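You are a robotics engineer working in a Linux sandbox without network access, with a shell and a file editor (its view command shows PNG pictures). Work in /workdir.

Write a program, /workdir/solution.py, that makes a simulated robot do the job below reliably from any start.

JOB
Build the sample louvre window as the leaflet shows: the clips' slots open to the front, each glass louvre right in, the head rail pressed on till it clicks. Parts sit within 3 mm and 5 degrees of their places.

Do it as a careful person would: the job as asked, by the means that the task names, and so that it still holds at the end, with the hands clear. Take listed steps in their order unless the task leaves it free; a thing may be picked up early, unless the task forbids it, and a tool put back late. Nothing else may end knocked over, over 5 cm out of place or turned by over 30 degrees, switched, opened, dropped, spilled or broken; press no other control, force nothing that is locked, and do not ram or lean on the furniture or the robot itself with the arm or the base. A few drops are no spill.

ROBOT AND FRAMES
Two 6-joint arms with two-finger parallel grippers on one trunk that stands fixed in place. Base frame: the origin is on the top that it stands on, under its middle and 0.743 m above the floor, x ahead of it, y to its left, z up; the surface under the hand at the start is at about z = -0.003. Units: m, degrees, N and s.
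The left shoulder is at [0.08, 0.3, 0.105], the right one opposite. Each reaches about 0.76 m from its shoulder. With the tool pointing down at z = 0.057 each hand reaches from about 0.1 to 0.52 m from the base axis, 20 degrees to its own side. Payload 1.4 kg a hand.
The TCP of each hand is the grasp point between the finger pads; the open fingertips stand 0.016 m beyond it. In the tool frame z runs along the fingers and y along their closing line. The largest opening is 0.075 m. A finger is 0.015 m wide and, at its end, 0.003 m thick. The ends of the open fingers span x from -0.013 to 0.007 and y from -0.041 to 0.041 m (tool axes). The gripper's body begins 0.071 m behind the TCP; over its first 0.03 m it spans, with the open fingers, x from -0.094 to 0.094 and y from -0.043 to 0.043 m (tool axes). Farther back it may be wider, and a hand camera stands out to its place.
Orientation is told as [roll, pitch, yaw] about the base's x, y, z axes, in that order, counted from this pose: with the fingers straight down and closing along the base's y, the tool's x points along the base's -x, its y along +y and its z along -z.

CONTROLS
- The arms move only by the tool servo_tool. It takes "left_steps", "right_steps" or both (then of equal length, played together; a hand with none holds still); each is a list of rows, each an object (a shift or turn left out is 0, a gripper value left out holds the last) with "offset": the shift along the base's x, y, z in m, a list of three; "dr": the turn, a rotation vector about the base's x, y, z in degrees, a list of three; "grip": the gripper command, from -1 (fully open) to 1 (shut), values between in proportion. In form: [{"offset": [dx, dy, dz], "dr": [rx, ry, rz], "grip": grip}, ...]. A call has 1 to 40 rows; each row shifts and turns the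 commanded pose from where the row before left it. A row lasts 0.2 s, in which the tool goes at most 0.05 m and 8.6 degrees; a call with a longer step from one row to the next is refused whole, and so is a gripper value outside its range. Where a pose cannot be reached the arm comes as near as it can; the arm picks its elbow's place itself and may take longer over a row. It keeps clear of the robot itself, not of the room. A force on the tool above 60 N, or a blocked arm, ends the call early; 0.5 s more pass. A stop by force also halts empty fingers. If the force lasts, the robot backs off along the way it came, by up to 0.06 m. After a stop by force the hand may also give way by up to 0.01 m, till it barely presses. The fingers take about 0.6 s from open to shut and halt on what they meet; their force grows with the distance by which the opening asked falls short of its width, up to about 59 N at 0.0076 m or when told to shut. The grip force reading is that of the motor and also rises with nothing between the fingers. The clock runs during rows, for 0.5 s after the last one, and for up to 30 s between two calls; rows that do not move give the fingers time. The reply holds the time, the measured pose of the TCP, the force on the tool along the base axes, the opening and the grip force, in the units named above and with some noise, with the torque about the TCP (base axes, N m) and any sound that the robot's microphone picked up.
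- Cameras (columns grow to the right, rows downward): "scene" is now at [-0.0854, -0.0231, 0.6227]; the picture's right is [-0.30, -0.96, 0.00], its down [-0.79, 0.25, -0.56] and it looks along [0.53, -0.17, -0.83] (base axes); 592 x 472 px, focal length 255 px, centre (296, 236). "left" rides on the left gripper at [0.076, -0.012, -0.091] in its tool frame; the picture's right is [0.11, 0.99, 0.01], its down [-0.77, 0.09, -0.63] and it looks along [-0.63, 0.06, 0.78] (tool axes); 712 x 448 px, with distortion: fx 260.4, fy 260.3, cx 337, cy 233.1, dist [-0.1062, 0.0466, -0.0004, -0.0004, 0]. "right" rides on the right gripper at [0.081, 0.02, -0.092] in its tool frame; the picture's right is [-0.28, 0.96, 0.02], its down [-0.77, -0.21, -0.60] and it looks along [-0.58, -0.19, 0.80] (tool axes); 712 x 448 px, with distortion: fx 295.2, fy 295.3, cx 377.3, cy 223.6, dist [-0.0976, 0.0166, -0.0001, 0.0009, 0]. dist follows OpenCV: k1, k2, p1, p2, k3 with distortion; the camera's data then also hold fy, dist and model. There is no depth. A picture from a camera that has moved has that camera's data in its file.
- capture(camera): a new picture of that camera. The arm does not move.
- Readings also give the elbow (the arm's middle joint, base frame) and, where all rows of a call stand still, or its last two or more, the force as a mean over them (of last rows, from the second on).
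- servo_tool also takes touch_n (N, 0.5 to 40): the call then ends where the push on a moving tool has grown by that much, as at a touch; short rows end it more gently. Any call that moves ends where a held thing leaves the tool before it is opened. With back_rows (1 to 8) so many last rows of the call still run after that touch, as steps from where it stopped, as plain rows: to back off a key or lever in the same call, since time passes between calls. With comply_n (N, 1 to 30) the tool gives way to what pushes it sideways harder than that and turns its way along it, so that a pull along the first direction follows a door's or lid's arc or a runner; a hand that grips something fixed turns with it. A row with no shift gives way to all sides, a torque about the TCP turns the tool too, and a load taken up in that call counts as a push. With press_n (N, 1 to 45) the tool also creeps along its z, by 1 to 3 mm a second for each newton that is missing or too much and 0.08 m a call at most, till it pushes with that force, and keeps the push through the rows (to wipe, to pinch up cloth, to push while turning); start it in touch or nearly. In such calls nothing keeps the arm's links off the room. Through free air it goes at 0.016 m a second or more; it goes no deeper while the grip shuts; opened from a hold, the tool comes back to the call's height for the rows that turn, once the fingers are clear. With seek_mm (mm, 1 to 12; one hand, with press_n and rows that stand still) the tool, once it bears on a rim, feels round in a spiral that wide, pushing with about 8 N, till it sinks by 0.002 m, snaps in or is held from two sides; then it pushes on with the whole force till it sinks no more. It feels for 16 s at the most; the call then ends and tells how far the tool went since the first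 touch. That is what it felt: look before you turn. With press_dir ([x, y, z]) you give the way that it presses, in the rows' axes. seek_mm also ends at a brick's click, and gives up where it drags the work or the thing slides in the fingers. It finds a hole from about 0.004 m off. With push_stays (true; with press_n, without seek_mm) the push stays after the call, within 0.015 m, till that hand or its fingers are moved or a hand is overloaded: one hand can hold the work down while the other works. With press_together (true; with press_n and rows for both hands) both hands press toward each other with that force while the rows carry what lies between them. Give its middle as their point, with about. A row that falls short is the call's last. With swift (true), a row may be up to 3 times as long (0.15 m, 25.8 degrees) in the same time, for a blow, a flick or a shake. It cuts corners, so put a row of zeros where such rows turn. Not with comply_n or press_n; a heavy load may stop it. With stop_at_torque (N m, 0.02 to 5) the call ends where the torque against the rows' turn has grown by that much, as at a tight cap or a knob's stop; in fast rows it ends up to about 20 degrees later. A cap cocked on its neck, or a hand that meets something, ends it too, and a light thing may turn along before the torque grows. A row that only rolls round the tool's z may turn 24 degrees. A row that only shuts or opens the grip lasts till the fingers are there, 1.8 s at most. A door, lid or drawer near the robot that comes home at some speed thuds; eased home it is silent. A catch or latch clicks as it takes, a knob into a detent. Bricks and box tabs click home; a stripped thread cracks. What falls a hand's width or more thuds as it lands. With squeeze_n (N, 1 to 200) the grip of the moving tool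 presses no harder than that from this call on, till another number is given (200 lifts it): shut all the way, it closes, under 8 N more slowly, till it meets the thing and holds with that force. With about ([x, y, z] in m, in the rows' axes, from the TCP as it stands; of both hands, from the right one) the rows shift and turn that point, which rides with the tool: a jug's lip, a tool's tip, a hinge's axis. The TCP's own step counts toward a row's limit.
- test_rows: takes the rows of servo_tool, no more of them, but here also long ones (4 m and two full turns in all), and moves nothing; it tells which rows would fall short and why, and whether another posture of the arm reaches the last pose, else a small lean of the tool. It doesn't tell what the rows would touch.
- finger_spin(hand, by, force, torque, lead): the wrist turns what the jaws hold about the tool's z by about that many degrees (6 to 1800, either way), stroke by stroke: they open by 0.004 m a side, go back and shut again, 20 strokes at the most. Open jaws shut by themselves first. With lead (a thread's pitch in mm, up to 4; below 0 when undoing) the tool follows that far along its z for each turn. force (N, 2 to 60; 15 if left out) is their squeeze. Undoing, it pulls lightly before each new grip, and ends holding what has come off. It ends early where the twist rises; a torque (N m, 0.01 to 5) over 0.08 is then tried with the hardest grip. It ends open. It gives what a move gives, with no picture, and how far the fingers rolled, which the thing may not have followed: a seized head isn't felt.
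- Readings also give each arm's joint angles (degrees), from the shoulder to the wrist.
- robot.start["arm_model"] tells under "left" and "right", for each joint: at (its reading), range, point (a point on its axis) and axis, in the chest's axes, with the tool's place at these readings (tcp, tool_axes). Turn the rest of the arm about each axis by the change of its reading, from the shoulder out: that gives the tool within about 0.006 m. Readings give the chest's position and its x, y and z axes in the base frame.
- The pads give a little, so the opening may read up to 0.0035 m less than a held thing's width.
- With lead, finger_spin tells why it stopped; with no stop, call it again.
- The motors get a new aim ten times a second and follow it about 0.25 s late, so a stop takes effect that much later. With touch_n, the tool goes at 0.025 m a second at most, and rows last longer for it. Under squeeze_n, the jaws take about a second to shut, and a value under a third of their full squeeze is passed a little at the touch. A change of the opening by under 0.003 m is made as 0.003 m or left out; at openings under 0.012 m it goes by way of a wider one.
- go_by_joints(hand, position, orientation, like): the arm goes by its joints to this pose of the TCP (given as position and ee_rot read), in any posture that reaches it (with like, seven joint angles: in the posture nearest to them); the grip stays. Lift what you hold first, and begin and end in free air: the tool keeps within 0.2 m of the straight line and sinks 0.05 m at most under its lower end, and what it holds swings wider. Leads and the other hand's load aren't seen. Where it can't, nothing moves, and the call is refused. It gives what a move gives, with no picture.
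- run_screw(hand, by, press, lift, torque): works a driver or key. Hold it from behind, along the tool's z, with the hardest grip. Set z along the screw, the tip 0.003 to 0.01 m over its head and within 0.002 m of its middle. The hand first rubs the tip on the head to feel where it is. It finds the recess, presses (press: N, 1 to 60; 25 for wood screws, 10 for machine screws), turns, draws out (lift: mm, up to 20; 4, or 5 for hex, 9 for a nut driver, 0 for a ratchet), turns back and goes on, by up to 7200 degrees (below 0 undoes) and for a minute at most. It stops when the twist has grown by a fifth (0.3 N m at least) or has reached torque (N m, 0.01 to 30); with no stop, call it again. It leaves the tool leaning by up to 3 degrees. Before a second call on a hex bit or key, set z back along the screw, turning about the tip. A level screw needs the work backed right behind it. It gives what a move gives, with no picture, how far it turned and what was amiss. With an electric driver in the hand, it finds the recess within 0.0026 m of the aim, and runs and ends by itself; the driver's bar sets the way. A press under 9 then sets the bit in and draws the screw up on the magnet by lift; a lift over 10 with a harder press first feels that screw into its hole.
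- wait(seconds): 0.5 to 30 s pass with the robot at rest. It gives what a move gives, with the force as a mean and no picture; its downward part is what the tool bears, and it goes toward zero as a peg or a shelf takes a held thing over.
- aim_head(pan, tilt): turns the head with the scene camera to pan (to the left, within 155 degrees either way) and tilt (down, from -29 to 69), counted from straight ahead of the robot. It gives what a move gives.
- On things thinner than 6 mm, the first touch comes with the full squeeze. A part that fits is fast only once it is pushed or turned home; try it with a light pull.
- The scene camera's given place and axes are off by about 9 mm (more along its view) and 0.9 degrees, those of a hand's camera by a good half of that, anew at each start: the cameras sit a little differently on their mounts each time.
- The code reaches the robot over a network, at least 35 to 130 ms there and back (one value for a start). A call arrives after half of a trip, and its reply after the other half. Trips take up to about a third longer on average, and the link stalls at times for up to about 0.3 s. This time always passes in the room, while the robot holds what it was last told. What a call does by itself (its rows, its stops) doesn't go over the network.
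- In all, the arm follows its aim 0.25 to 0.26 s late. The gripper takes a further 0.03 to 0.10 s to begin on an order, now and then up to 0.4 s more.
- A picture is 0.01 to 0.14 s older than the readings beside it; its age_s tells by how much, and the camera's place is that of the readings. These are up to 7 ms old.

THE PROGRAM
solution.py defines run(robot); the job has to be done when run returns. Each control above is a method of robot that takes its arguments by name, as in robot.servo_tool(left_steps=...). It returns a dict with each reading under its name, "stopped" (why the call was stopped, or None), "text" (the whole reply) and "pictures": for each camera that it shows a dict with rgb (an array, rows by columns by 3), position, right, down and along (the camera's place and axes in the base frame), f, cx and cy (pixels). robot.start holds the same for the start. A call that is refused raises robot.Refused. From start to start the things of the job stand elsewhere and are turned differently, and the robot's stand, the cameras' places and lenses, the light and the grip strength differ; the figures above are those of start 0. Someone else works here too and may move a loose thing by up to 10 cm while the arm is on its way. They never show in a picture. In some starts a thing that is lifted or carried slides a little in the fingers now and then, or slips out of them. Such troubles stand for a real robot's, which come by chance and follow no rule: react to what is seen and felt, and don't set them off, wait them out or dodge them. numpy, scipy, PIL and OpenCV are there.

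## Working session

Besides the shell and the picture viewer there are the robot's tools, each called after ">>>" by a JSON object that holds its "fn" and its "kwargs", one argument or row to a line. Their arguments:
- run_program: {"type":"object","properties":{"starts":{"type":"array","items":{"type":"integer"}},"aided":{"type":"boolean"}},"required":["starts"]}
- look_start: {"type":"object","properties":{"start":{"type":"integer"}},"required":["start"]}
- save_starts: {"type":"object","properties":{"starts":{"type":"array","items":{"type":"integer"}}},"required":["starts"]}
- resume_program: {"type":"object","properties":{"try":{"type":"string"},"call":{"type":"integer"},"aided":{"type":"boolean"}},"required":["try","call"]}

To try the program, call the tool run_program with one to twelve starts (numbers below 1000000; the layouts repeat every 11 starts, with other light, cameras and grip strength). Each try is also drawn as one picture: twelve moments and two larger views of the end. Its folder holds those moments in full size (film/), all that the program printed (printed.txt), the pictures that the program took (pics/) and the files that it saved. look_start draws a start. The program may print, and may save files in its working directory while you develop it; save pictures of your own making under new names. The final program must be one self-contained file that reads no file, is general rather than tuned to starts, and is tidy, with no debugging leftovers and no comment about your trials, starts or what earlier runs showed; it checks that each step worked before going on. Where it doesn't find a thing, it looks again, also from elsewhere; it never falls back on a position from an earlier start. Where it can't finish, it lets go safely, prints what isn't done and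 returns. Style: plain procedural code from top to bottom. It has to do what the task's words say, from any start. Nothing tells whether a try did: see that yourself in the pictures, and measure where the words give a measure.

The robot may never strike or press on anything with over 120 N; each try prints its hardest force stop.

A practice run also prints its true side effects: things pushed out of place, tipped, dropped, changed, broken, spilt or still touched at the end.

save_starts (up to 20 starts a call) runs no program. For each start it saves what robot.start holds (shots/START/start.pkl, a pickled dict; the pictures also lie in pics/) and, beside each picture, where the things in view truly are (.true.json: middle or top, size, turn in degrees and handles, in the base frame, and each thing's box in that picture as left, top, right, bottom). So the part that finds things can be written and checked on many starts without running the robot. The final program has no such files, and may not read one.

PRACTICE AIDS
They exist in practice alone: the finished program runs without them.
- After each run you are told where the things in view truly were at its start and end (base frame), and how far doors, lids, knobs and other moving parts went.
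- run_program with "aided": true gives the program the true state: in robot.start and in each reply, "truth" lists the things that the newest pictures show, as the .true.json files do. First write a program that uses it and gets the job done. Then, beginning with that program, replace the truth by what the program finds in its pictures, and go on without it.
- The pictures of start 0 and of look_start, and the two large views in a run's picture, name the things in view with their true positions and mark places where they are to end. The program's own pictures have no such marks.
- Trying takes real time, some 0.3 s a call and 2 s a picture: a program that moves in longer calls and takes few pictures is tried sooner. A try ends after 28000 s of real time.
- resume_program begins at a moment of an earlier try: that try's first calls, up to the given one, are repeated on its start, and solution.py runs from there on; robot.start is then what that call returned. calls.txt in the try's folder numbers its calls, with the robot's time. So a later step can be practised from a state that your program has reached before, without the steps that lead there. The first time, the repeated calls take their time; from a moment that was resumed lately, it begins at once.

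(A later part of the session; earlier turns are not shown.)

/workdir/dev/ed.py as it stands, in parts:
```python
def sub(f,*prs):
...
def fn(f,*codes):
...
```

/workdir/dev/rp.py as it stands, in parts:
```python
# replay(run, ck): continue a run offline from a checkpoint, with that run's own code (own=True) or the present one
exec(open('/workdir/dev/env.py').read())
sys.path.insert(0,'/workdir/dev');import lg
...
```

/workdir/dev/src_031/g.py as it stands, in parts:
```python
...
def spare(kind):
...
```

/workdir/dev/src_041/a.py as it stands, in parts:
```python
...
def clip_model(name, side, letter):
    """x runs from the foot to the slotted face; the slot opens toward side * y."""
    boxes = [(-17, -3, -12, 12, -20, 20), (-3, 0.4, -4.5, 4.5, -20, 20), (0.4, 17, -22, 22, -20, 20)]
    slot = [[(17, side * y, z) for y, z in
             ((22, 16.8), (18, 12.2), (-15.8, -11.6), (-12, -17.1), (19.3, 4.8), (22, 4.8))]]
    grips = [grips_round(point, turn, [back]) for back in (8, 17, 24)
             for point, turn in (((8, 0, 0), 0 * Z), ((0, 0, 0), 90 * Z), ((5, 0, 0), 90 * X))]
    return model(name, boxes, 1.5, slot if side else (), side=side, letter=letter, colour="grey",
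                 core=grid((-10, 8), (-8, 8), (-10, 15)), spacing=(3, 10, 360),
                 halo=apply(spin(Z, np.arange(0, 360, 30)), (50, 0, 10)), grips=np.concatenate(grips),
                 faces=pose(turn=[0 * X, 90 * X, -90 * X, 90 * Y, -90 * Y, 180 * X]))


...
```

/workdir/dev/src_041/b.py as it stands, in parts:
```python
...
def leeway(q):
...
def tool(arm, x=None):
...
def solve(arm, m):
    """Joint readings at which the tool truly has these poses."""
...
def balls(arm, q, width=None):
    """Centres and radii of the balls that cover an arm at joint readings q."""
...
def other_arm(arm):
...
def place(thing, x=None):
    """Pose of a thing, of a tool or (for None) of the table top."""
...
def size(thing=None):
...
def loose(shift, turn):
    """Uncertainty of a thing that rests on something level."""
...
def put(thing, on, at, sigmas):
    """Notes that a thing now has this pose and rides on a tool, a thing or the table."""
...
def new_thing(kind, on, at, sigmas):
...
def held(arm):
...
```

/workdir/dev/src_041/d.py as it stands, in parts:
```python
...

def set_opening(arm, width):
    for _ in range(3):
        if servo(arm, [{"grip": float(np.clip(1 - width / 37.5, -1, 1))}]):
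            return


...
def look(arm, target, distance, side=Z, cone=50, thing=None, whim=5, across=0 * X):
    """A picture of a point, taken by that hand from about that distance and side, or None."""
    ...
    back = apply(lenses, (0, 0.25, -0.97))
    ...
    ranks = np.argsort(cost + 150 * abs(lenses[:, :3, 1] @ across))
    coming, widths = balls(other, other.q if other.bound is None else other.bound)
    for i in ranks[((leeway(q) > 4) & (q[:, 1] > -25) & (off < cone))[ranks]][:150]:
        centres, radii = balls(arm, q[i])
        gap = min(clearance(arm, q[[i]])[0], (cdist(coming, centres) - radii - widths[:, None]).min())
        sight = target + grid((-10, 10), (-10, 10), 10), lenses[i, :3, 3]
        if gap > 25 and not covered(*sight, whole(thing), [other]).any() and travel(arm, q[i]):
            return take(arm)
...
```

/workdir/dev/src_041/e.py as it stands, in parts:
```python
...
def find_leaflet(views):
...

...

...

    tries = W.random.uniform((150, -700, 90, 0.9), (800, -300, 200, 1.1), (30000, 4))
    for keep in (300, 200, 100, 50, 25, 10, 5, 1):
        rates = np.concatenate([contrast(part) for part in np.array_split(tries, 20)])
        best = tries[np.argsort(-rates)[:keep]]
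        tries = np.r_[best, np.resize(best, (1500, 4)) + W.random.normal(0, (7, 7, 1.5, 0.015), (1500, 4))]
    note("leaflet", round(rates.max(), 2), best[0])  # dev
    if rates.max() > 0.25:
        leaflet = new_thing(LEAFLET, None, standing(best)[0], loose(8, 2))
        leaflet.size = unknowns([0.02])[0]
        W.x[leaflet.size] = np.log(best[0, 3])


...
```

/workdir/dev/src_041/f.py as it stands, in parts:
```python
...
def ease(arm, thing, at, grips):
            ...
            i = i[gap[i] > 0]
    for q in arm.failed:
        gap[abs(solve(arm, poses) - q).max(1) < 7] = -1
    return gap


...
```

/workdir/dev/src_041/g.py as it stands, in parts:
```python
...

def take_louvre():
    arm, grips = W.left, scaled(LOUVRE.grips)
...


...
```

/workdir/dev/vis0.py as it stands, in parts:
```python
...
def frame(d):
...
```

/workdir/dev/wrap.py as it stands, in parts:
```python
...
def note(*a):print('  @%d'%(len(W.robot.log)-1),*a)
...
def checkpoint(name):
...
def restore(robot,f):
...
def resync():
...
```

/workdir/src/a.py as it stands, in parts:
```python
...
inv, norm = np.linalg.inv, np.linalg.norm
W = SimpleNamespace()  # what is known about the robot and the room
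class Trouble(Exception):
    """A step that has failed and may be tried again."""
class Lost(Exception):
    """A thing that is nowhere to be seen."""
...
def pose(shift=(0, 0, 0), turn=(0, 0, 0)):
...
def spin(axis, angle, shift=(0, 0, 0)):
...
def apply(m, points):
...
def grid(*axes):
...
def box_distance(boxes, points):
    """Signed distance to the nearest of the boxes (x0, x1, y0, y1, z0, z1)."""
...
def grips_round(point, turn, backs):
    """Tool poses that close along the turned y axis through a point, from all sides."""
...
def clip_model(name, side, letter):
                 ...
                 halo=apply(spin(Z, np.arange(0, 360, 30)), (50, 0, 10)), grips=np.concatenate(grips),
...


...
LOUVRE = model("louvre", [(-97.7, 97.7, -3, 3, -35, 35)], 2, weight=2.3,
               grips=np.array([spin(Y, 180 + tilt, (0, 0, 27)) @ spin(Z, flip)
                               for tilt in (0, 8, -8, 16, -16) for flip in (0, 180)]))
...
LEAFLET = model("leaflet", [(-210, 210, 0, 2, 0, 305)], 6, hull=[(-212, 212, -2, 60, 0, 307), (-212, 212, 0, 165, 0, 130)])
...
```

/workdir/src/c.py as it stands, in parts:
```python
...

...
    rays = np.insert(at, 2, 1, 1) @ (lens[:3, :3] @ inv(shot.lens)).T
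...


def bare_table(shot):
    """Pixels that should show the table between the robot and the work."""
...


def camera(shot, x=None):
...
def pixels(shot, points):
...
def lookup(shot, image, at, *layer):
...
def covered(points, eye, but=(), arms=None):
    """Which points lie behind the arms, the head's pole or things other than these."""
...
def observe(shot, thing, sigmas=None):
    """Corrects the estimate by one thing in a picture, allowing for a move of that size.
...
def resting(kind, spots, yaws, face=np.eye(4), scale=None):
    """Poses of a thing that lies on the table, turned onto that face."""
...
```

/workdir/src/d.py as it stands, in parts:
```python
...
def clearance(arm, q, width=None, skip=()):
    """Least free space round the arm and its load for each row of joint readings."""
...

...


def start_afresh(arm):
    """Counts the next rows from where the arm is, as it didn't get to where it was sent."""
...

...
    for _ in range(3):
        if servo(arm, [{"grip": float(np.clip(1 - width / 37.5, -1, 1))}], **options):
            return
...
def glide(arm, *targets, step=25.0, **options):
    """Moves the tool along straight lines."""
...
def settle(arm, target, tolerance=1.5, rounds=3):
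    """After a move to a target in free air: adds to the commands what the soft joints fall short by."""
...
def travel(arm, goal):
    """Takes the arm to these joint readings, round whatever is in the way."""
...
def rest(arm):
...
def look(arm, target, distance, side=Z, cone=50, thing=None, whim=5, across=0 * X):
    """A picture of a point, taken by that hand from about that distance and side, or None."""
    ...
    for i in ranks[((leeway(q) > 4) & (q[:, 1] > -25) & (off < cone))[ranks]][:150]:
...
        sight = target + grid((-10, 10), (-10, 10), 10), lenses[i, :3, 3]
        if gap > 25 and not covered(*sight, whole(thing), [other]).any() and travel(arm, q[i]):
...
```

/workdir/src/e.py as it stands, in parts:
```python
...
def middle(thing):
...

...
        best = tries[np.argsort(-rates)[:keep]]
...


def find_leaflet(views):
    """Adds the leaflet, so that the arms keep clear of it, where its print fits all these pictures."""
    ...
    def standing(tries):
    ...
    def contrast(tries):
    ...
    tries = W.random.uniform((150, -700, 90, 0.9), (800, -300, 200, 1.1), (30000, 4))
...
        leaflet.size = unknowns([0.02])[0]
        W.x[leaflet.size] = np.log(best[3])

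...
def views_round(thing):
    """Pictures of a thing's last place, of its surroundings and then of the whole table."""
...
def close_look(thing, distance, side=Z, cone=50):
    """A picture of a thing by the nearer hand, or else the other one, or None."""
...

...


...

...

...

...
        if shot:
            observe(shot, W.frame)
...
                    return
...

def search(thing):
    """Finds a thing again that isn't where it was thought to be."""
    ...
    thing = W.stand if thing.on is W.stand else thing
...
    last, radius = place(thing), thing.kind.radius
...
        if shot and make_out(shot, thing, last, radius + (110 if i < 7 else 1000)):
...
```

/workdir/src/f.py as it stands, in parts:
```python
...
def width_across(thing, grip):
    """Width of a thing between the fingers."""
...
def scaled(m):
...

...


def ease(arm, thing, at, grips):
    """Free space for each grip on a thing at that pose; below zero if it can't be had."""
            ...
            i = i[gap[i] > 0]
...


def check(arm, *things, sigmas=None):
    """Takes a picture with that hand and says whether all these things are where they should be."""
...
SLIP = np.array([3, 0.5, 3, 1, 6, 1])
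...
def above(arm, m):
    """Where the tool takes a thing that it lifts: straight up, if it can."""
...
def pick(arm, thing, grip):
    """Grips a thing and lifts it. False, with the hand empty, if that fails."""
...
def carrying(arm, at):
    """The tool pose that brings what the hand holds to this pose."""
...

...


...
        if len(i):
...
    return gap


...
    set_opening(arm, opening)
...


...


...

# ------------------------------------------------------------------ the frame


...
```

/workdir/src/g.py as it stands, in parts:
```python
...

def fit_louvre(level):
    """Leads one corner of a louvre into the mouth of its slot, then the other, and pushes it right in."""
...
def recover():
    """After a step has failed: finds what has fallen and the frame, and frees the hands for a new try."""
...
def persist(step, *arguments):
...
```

View /tmp/m.png

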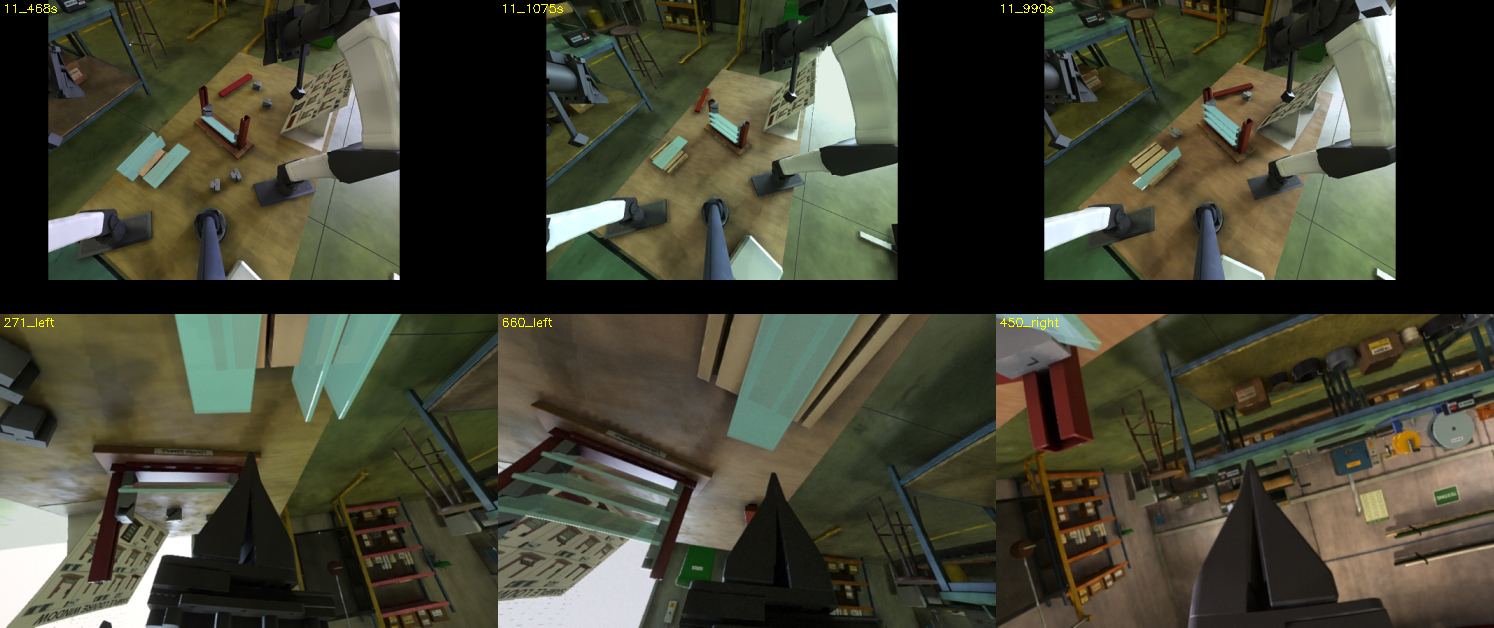

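```bash
cd /workdir && cp -r src dev/src_041 && cat > /tmp/e1.py <<'E'
import sys;sys.path.insert(0,'/workdir/dev')
from ed import *
sub('a','''                 faces=pose(turn=[0 * X, 90 * X, -90 * X, 90 * Y, -90 * Y, 180 * X]))''',
'''                 faces=pose(turn=[0 * X, 90 * X, 90 * X, 90 * Y, -90 * Y, -90 * X, -90 * X, 180 * X])
                 @ spin(Z, [0, 0, 30, 0, 0, 0, -30, 0]))''')
fn('c','''
def on_table(shot, step, height):
    """A grid of pixels, the points that they see at this height, and which of these are covered."""
    lens, at = camera(shot), grid(*(range(0, last + 1, step) for last in shot.last))
    rays = np.insert(at, 2, 1, 1) @ (lens[:3, :3] @ inv(shot.lens)).T
    points = lens[:3, 3] + rays * (lens[2, 3] - height) / np.maximum(-rays[:, 2:], 0.01)
    return at, points, covered(points, lens[:3, 3])


def bare_table(shot):
    """Pixels that should show the table between the robot and the work."""
    at, points, hidden = on_table(shot, 10, 0)
    bare = (abs(points[:, 0] - 320) < 300) & (abs(points @ (0.5, 1, 0)) < 230) & ~hidden
    return at[bare] if bare.any() else at
''')
sub('e','''def find_leaflet(views):''','''def climb(merit, tries, steps):
    """The best merit and its try, by breeding from ever fewer of the best tries."""
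    for keep in (300, 200, 150, 100, 70, 50, 35, 25, 15, 10, 5, 3, 1):
        rates = np.concatenate([merit(part) for part in np.array_split(tries, 20)])
        best = tries[np.argsort(-rates)[:keep]]
        scatter = W.random.normal(0, steps, (1500, len(steps))) * W.random.uniform(0.2, 1.2, (1500, 1))
        tries = np.r_[best, np.resize(best, scatter.shape) + scatter]
    return rates.max(), best[0]


def find_leaflet(views):''','''    for keep in (300, 200, 100, 50, 25, 10, 5, 1):
        rates = np.concatenate([contrast(part) for part in np.array_split(tries, 20)])
        best = tries[np.argsort(-rates)[:keep]]
        tries = np.r_[best, np.resize(best, (1500, 4)) + W.random.normal(0, (7, 7, 1.5, 0.015), (1500, 4))]
    note("leaflet", round(rates.max(), 2), best[0])  # dev
    if rates.max() > 0.25:
        leaflet = new_thing(LEAFLET, None, standing(best)[0], loose(8, 2))
''','''    rate, best = climb(contrast, tries, (7, 7, 1.5, 0.015))
    note("leaflet", round(rate, 2), best)  # dev
    if rate > 0.25:
        leaflet = new_thing(LEAFLET, None, standing(best[None])[0], loose(8, 2))
''','np.log(best[0, 3])','np.log(best[3])',
'''def search(thing):''','''def stray_glass(shot):
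    """How well each pixel would lie on, and how badly beside, a louvre that is not yet accounted for."""
    glass, known = shot.colours["cyan"][0], np.ones(shot.last[::-1] + 1, np.uint8)
    at, _, hidden = on_table(shot, 4, 32)
    known[2:-2, 2:-2] = 0
    known[tuple(at[hidden].astype(int).T[::-1])] = 1
    known = cv2.dilate(known, np.ones((7, 7)))
    return [cv2.GaussianBlur(np.where(known, level, glass), (0, 0), 2) for level in (0.35, 0)]


def search_louvre(louvre):
    """Finds a fallen louvre, however it lies, by its colour in pictures from several sides."""
    last, spot, views = place(louvre), middle(louvre) * (1, 1, 0) + 40 * Z, []
    core = grid(range(-92, 93, 23), 0, (-29, 0, 29)) * size()
    halo = np.r_[grid(range(-90, 91, 45), 0, (-44, 44)), grid((-106, 106), 0, (-25, 0, 25))] * size()

    def lying(tries):
        return place(None) @ spin(Z, tries[:, 5], tries[:, :3]) @ spin(Y, tries[:, 4]) @ spin(X, tries[:, 3])

    def merit(tries):
        return np.mean([lookup(shot, image, pixels(shot, apply(inv(lens) @ lying(tries), points))).mean(1) * weight
                        for shot, lens, images in views
                        for image, points, weight in zip(images, (core, halo), (2, -1))], 0)

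    for turn in range(0, 1700, 100):
        put(louvre, None, pose(-1000 * Z), loose(4, 4))
        side = apply(spin(Z, turn), (0.5, 0, 1))
        shot = next(filter(None, (look(arm, spot, 300, side, 22, W.stand) for arm in W.arms)), None)
        if shot:
            observe(shot, W.frame)
            views.append((shot, camera(shot), stray_glass(shot)))
        if shot and len(views) > 2:
            tries = W.random.uniform((*(spot[:2] - 160), 0, 0, -12, 0), (*(spot[:2] + 160), 80, 180, 12, 180), (40000, 6))
            rate, best = climb(merit, tries, (8, 8, 6, 8, 3, 5))
            note("glass", round(rate, 2), best)  # dev
            put(louvre, None, lying(best[None])[0], (4, 4, 4, 4, 4, 2))
            if rate > 0.5 and observe(shot, louvre):
                shot = close_look(louvre, 230, apply(spin(Z, 150), side), 30)
                if shot and observe(shot, louvre):
                    note("found", middle(louvre), place(louvre)[2, :3])  # dev
                    return
            spot = best[:3] * (1, 1, 0) + 40 * Z if rate > 0.5 else spot
    put(louvre, None, last, loose(4, 4))
    raise Lost("a fallen louvre is not to be found")


def search(thing):''','''    last, radius = place(thing), thing.kind.radius
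    for i, shot in enumerate(() if thing.kind is LOUVRE else views_round(thing)):''','''    if thing.kind is LOUVRE:
        return search_louvre(thing)
    last, radius = place(thing), thing.kind.radius
    for i, shot in enumerate(views_round(thing)):''')
sub('d','''def set_opening(arm, width):''','''def set_opening(arm, width, **options):''','''37.5, -1, 1))}]):''','''37.5, -1, 1))}], **options):''',
'''def start_afresh(arm):''','''def apart(arm, q, other_q):
    """Least distance between the two arms at these joint readings."""
    (a, a_radii), (b, b_radii) = balls(arm, q), balls(other_arm(arm), other_q)
    return (cdist(a, b) - a_radii[:, None] - b_radii).min()


def start_afresh(arm):''','''    coming, widths = balls(other, other.q if other.bound is None else other.bound)
''','','''        centres, radii = balls(arm, q[i])
        gap = min(clearance(arm, q[[i]])[0], (cdist(coming, centres) - radii - widths[:, None]).min())
''','''        gap = min(clearance(arm, q[[i]])[0], apart(arm, q[i], other.q if other.bound is None else other.bound))
''')
sub('f','''# ------------------------------------------------------------------ the frame
''','''# ------------------------------------------------------------------ taking a louvre


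def way_in(arm, poses, opening):
    """Least free space on a straight way in to each of these tool poses; below zero if there is none."""
    gap = np.full(len(poses), 30.0)
    for back in (0, 10, 20, 35, 55):
        i = np.flatnonzero(gap > 0)
        if len(i):
            q = solve(arm, poses[i] @ pose(-back * Z))
            fine = leeway(q) > 4
            gap[i[~fine]] = -1
            if fine.any():
                gap[i[fine]] = np.minimum(gap[i[fine]], clearance(arm, q[fine], opening))
    return gap


def reach_in(arm, louvre, grip, opening):
    """Takes the open fingers straight onto a louvre, looking twice on the way."""
    set_opening(arm, opening)
    there = travel(arm, solve(arm, place(louvre) @ grip @ pose(-55 * Z)))
    for back in (32, 0):
        if not there or not check(arm, louvre):
            arm.failed.append(solve(arm, place(louvre) @ grip))
            raise Trouble("the hand did not get to the louvre")
        target = place(louvre) @ grip @ pose(-back * Z)
        glide(arm, target, step=6)
        settle(arm, target, 1.5, 2)


def by_middle(grips):
    """Which of these grips hold a louvre by the middle of a long edge, as it has to be for the frame."""
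    return (abs(grips[..., 0, 3]) < 25) & (abs(grips[..., 2, 2]) > 0.92)


def plan_scoop(louvre):
    """The best (arm, grip, slant of the fingers against that grip, opening) for a fallen louvre."""
    points = np.r_[grid((0, -45, 45, -86, 86), 0, (-26, 26)), grid((-89, 89), 0, 0)]
    faces = scaled(np.concatenate([grips_round(point, 0 * X, [0]) for point in points]))
    faces = faces[box_distance(LOUVRE.hull * size(), apply(faces, -17 * Z)) > 0]
    options = [(faces, slant, 22 + 0.35 * abs(slant)) for slant in (0, -12, 12, -24, 24, -34, 34)]
    if 70 * size() < 74.6:
        edges = np.concatenate([grips_round(x * X, 90 * X, [18]) for x in (-40, 40, -60, 60)])
        options.append((edges[abs(edges[:, 1, 2]) > 0.98], 0, 82))
    plans = []
    for arm, (grips, slant, opening) in itertools.product(W.arms, options):
        poses = place(louvre) @ slanted(grips, slant)
        gaps = way_in(arm, poses, opening)
        merits = np.minimum(gaps, 5) - abs(slant) / 12 + (2 if arm is W.right else 4 * by_middle(grips))
        plans += [(merits[i], arm, grips[i], slant, opening) for i in np.flatnonzero((gaps > 1) & untried(arm, poses))]
    if not plans:
        raise Trouble("no hand can get at the fallen louvre")
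    return max(plans, key=lambda plan: plan[0])[1:]


def slanted(grips, slant):
    return grips @ spin(X, slant, 4 * Z) @ pose(-4 * Z)


def scoop(louvre):
    """Picks up a fallen louvre: by its faces where it juts out, or else across its width."""
    arm, grip, slant, opening = plan_scoop(louvre)
    note("scoop", arm.name, grip[:3, 3], grip[:3, 2], slant, opening)  # dev
    W.fallen.append(louvre)
    if opening > 70:
        # One finger goes down beside an edge and slides up to it; that leaves the most room for the other.
        reach_in(arm, louvre, grip @ pose(-8 * Z), opening)
        touch, target = 35 * size() - 39.5, place(louvre) @ grip
        shifts = [(0, touch + 7, -5), (0, touch + 7, 3), (0, touch, 3), (0, touch, 8), (0, touch, 8), (0, -2, 6)]
        glide(arm, *(target @ spin(X, [5, 5, 5, 0, 0, 0], shifts)), step=2)
        set_opening(arm, 0)
    else:
        # Under a light squeeze, the louvre swings into line with the fingers as they rise.
        reach_in(arm, louvre, slanted(grip, slant), opening)
        target = place(louvre) @ slanted(grip, slant)
        set_opening(arm, 0, squeeze_n=14)
        lowest = [apply(at, LOUVRE.corners * size())[:, 2].min() for at in (place(louvre), target @ inv(grip))]
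        glide(arm, pose(Z * max(lowest[0] - lowest[1], 0)) @ target, step=5)
        set_opening(arm, 0, squeeze_n=200)
    arm.failed.append(solve(arm, target))
    note("scooped", arm.width, arm.force)  # dev
    if abs(arm.width - width_across(louvre, grip)) > 4:
        glide(arm, target, step=6)
        set_opening(arm, opening)
        glide(arm, target @ pose(-55 * Z), step=8)
        raise Trouble("the fingers missed the fallen louvre")
    put(W.fallen.pop(), arm, tool(arm) @ inv(grip), SLIP)
    glide(arm, above(arm, tool(arm)), step=6)
    check(arm, louvre)


def hand_over(louvre):
    """Passes a louvre to the other hand: to the right one by an end, to the left one by a long edge."""
    giver, taker = louvre.on, other_arm(louvre.on)
    grips = LOUVRE.grips if taker is W.left else spin(Y, 90, 62 * X) @ LOUVRE.grips
    grips = scaled(W.random.choice(np.r_[grips, spin(Y, 180) @ grips], 20000))
    poses = pose(W.random.uniform((200, -40, 200), (420, 140, 400), (len(grips), 3)),
                 Rotation.random(len(grips), W.random).as_rotvec(degrees=True))
    giving, taking = solve(giver, carrying(giver, poses)), solve(taker, poses @ grips)
    slack = np.minimum.reduce([leeway(giving), leeway(taking), giving[:, 1] + 45, taking[:, 1] + 45])
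    rest(taker)
    set_opening(taker, 30)
    for i in np.argsort(-slack)[:200]:
        if (slack[i] > 4 and clearance(giver, giving[[i]])[0] > 25 and apart(giver, giving[i], taking[i]) > 6
                and way_in(taker, (poses @ grips)[[i]], 30)[0] > 20 and travel(giver, giving[i])):
            break
    else:
        raise Trouble("the hands can't meet to pass the louvre")
    note("hand_over", giver.name, poses[i][:3, 3], giving[i], taking[i], apart(giver, giving[i], taking[i]))  # dev
    check(giver, louvre)
    reach_in(taker, louvre, grips[i], 30)
    set_opening(taker, 0)
    if abs(taker.width - width_across(louvre, grips[i])) < 3:
        put(louvre, taker, tool(taker) @ inv(grips[i]), SLIP / 2)
    free = other_arm(louvre.on)
    set_opening(free, free.width + 22)
    glide(free, tool(free) @ pose(-55 * Z), step=8)
    rest(free)
    check(louvre.on, louvre)


def take_louvre():
    """Gets a louvre into the left hand: first one that has fallen, else the next from the stand."""
    arm, grips = W.left, scaled(LOUVRE.grips)
    for _ in range(8):
        louvre = held(arm) or held(W.right)
        if louvre and louvre.on is arm and by_middle(inv(place(louvre)) @ tool(arm)):
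            return louvre
        if louvre:
            hand_over(louvre)
            continue
        fallen = [t for t in spare(LOUVRE) if t.on is None]
        louvres = fallen or sorted(spare(LOUVRE), key=lambda t: middle(t)[1])
        gaps = np.array([ease(arm, t, place(t), grips) for t in louvres])
        i, j = np.unravel_index(np.minimum(gaps, 5).argmax(), gaps.shape)
        if gaps.max() > 0:
            pick(arm, louvres[i], grips[j])
        elif fallen:
            scoop(fallen[0])
    raise Trouble("can't get hold of a louvre")


# ------------------------------------------------------------------ the frame
''','''    for q in arm.failed:
        gap[abs(solve(arm, poses) - q).max(1) < 7] = -1
    return gap
''','''    return np.where(untried(arm, poses), gap, -1)
''','''def ease(arm, thing, at, grips):''','''def untried(arm, poses):
    """Which of these tool poses are unlike all at which a grip has failed."""
    return np.all([abs(solve(arm, poses) - q).max(1) > 7 for q in arm.failed], 0)


def ease(arm, thing, at, grips):''')
import re
s=open('src/g.py').read();a=s.index('def take_louvre');b=s.index('def fit_louvre');open('src/g.py','w').write(s[:a]+s[b:])
E
python3 /tmp/e1.py; cat > dev/t5.py <<'E'


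def run(robot):
    restore(robot,'/workdir/runs/041_start50/ck_R1.pkl')
    resync()
    for a in W.arms:a.width=robot.start[a.name+'_width']*1e3;a.trim*=0
    t=min(spare(LOUVRE),key=lambda t:middle(t)[1])
    put(t,None,resting(LOUVRE,tool(W.left)[:2,3],130),loose(4,4));W.fallen.append(t);t.home=(W.stand,t.pose)
    recover()
    checkpoint('found')
    persist(fit_louvre,1)
E
sh dev/mk.sh dev/t5.py; cat > dev/n.sh <<'E'
# notes of the last run without fits
d=$(ls -d runs/* | tail -1); grep -v "^ *#" $d/out.txt | grep -v "cands\|nearest\|lower\| grip \|letter" | sed 's/  */ /g; s/\(\.[0-9][0-9]\)[0-9]*/\1/g' | cut -c1-150 | tr '\n' ';' | cut -c1-${1:-2500}
E
```

```text
(no output)
```

>>> {"fn": "resume_program", "kwargs": {
  "try": "041_start50",
  "call": 232
}}

```text
start 50: the program ran to its end; ended at 580 s after 65 calls; force stops 0; side effects: none; picture: runs/042_start50/film.png
truly, at the start (base frame, m): louvre frame middle [0.376, -0.174, 0.092], turned -161.0 degrees; left blade clip middle [0.561, -0.319, 0.013], turned 125.0 degrees; right blade clip middle [0.23, -0.11, 0.013], turned 132.0 degrees; glass louvre middle [0.323, 0.215, 0.036], turned 136.0 degrees; left blade clip middle [0.145, -0.129, 0.013], turned -83.0 degrees; right blade clip middle [0.488, -0.472, 0.013], turned 99.0 degrees; glass louvre middle [0.297, 0.188, 0.036], turned 136.0 degrees; left blade clip middle [0.127, -0.046, 0.013], turned -104.0 degrees; right blade clip middle [0.623, -0.405, 0.013], turned -46.0 degrees; glass louvre middle [0.271, 0.161, 0.036], turned 136.0 degrees; left blade clip middle [0.223, 0.024, 0.013], turned 152.0 degrees; right blade clip middle [0.479, -0.405, 0.013], turned -46.0 degrees; glass louvre middle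 [0.245, 0.135, 0.036], turned 136.0 degrees; head rail middle [0.663, -0.294, 0.006], turned 120.0 degrees; leaflet middle [0.378, -0.605, 0.124], turned 135.0 degrees; blade stand middle [0.284, 0.175, 0.006], turned 136.0 degrees
truly, at the end (base frame, m): louvre frame middle [0.365, -0.137, 0.092], turned -149.0 degrees; left blade clip middle [0.452, -0.086, 0.044], turned -148.0 degrees; right blade clip middle [0.279, -0.189, 0.083], turned -151.0 degrees; glass louvre middle [0.323, 0.214, 0.036], turned 136.0 degrees; left blade clip middle [0.145, -0.129, 0.013], turned -83.0 degrees; right blade clip middle [0.279, -0.189, 0.044], turned -150.0 degrees; glass louvre middle [0.297, 0.188, 0.036], turned 136.0 degrees; left blade clip middle [0.127, -0.046, 0.013], turned -104.0 degrees; right blade clip middle [0.623, -0.405, 0.013], turned -46.0 degrees; glass louvre middle [0.358, -0.125, 0.089], turned -149.0 degrees; left blade clip middle [0.452, -0.086, 0.083], turned -148.0 degrees; right blade clip middle [0.479, -0.405, 0.013], turned -46.0 degrees; glass louvre middle [0.358, -0.125, 0.05], turned 31.0 degrees; head rail middle [0.663, -0.294, 0.006], turned 120.0 degrees; blade stand middle [0.284, 0.175, 0.006], turned 136.0 degrees
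```

```bash
cd /workdir && sh dev/n.sh
```

```text
 @2 search frame [ 364.2 -135.57 95.06]; @5 found [ 363.93 -136.18 95.01] [ 0.03 -0. -149.13]; @5 search louvre [286.8 99.78 30.76]; @11 glass 0.95 [254.08 113.08 28.31 88.68 -0.35 130.96]; @13 found [253.44 114.61 25.09] [0. 1. 0.]; @15 CHECKPOINT found; @15 scoop right [-40. 18. -0.] [ 0. -1. 0.] 0 82; @23 scooped 68.0 [-1.3 -1.9 0.6]; @28 hand_over right [254.05 -5.43 229.77] [40.06 12.21 67.45 73.2 66.14 17.55] [-80.59 -29.49 136.21 9.46 55.13 96.28] 17.02; @57 proud louvre [ 0.47 0.21 -7.21 0.06 0.24 -0.19]; @60 proud louvre [ 0.38 0.74 -0.76 -0.01 0.13 0.04]; @60 proud louvre [ 0.38 0.74 -0.76 -0.01 0.13 0.04]; @64 seated louvre [ 0.18 -0.34 -0.92 -0.56 -0.16 0.17];cpu 9 real 148 calls 66;
```

```bash
cd /workdir && wc -l src/*.py && cat dev/mk.sh && cat dev/wrap.py && cat dev/t5.py && cat dev/sims.sh
```

```text
  193 src/a.py
  204 src/b.py
  290 src/c.py
  219 src/d.py
  336 src/e.py
  505 src/f.py
  297 src/g.py
 2044 total
cat src/*.py "$@" dev/wrap.py > solution.py


# ---- dev wrapper
import sys as _sys, pickle as _pk, time as _tm, traceback as _tb
np.set_printoptions(precision=2,suppress=True,linewidth=170)
class _Log:
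    def __init__(s,r):
        s.r=r;s.start=r.start;s.Refused=r.Refused;s.log=[('start',{},s.slim(r.start))]
    def slim(s,r):
        r=dict(r)
        if r.get('pictures'):r['pictures']={k:{a:b for a,b in v.items() if a!='rgb'} for k,v in r['pictures'].items()}
        return r
    def __getattr__(s,n):
        def f(**k):
            r=getattr(s.r,n)(**k);s.log.append((n,k,s.slim(r)))
            x=[str(r[a])[:150] if a in('stopped','heard') else a for a in r if r[a] is not None and (a in('stopped','heard') or len(a)>24 and 'allow a turn' not in a)]
            if x:print('  !!',len(s.log)-1,x)
            return r
        return f
_run=run
_out=[]
def print(*a):
    _out.append(' '.join(str(x) for x in a))
def run(robot):
    if 'fake' in type(robot).__dict__:return _run(robot)
    L=_Log(robot);t=_tm.process_time();t1=_tm.time()
    try:_run(L)
    except Exception:print(_tb.format_exc())
    finally:
        print('cpu',round(_tm.process_time()-t),'real',round(_tm.time()-t1),'calls',len(L.log))
        open('out.txt','w').write('\n'.join(_out)+'\n');_pk.dump(L.log,open('log.pkl','wb'))
def trace(shot,t,f,su):
    print('   #%d %s %s%d m%.2f n%d s%.0f'%(len(W.robot.log)-1,shot.arm.name[0] if shot.arm else 's',t.kind.name[:7],t.number,f.match,f.count,su))
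def note(*a):print('  @%d'%(len(W.robot.log)-1),*a)
_KINDS={k.name:k for k in(FRAME,CLIP,LEFT_CLIP,RIGHT_CLIP,LOUVRE,RAIL,STAND,FULL_STAND,LEAFLET)}
class _P(_pk.Pickler):
    def persistent_id(s,o):return 'robot' if o is W.robot else o.name if isinstance(o,SimpleNamespace) and hasattr(o,'boxes') else None
def checkpoint(name):
    note('CHECKPOINT',name)
    with open(f'ck_{name}.pkl','wb') as f:_P(f).dump(vars(W))
def restore(robot,f):
    u=type('U',(_pk.Unpickler,),{'persistent_load':lambda s,n:robot if n=='robot' else _KINDS[n]})(open(f,'rb'));vars(W).update(u.load())
    vars(W).setdefault('site',None);vars(W).setdefault('fallen',[])
    for a in W.arms:
        vars(a).setdefault('trim',np.zeros(6));a.bound=None;vars(a).setdefault('failed',[])
        if not hasattr(a,'index'):a.index=np.arange(a.offset[0],a.base[-1]+1);a.sigmas=np.r_[.8,.8,1,1.5,2,3,[.05]*6,[.07]*6,WANDER,4,4,4,.4,.4,.4,4,4,2,.6,.6,.1]
def resync():
    for a in W.arms:
        a.command=read_tool(W.robot.start,a.name);moved(a,a.command)


def run(robot):
    restore(robot,'/workdir/runs/041_start50/ck_R1.pkl')
    resync()
    for a in W.arms:a.width=robot.start[a.name+'_width']*1e3;a.trim*=0
    t=min(spare(LOUVRE),key=lambda t:middle(t)[1])
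    put(t,None,resting(LOUVRE,tool(W.left)[:2,3],130),loose(4,4));W.fallen.append(t);t.home=(W.stand,t.pose)
    recover()
    checkpoint('found')
    persist(fit_louvre,1)
echo "$@" | tr ' ' '\n' | OMP_NUM_THREADS=1 xargs -P2 -n2 python dev/sim.py 2>&1
```

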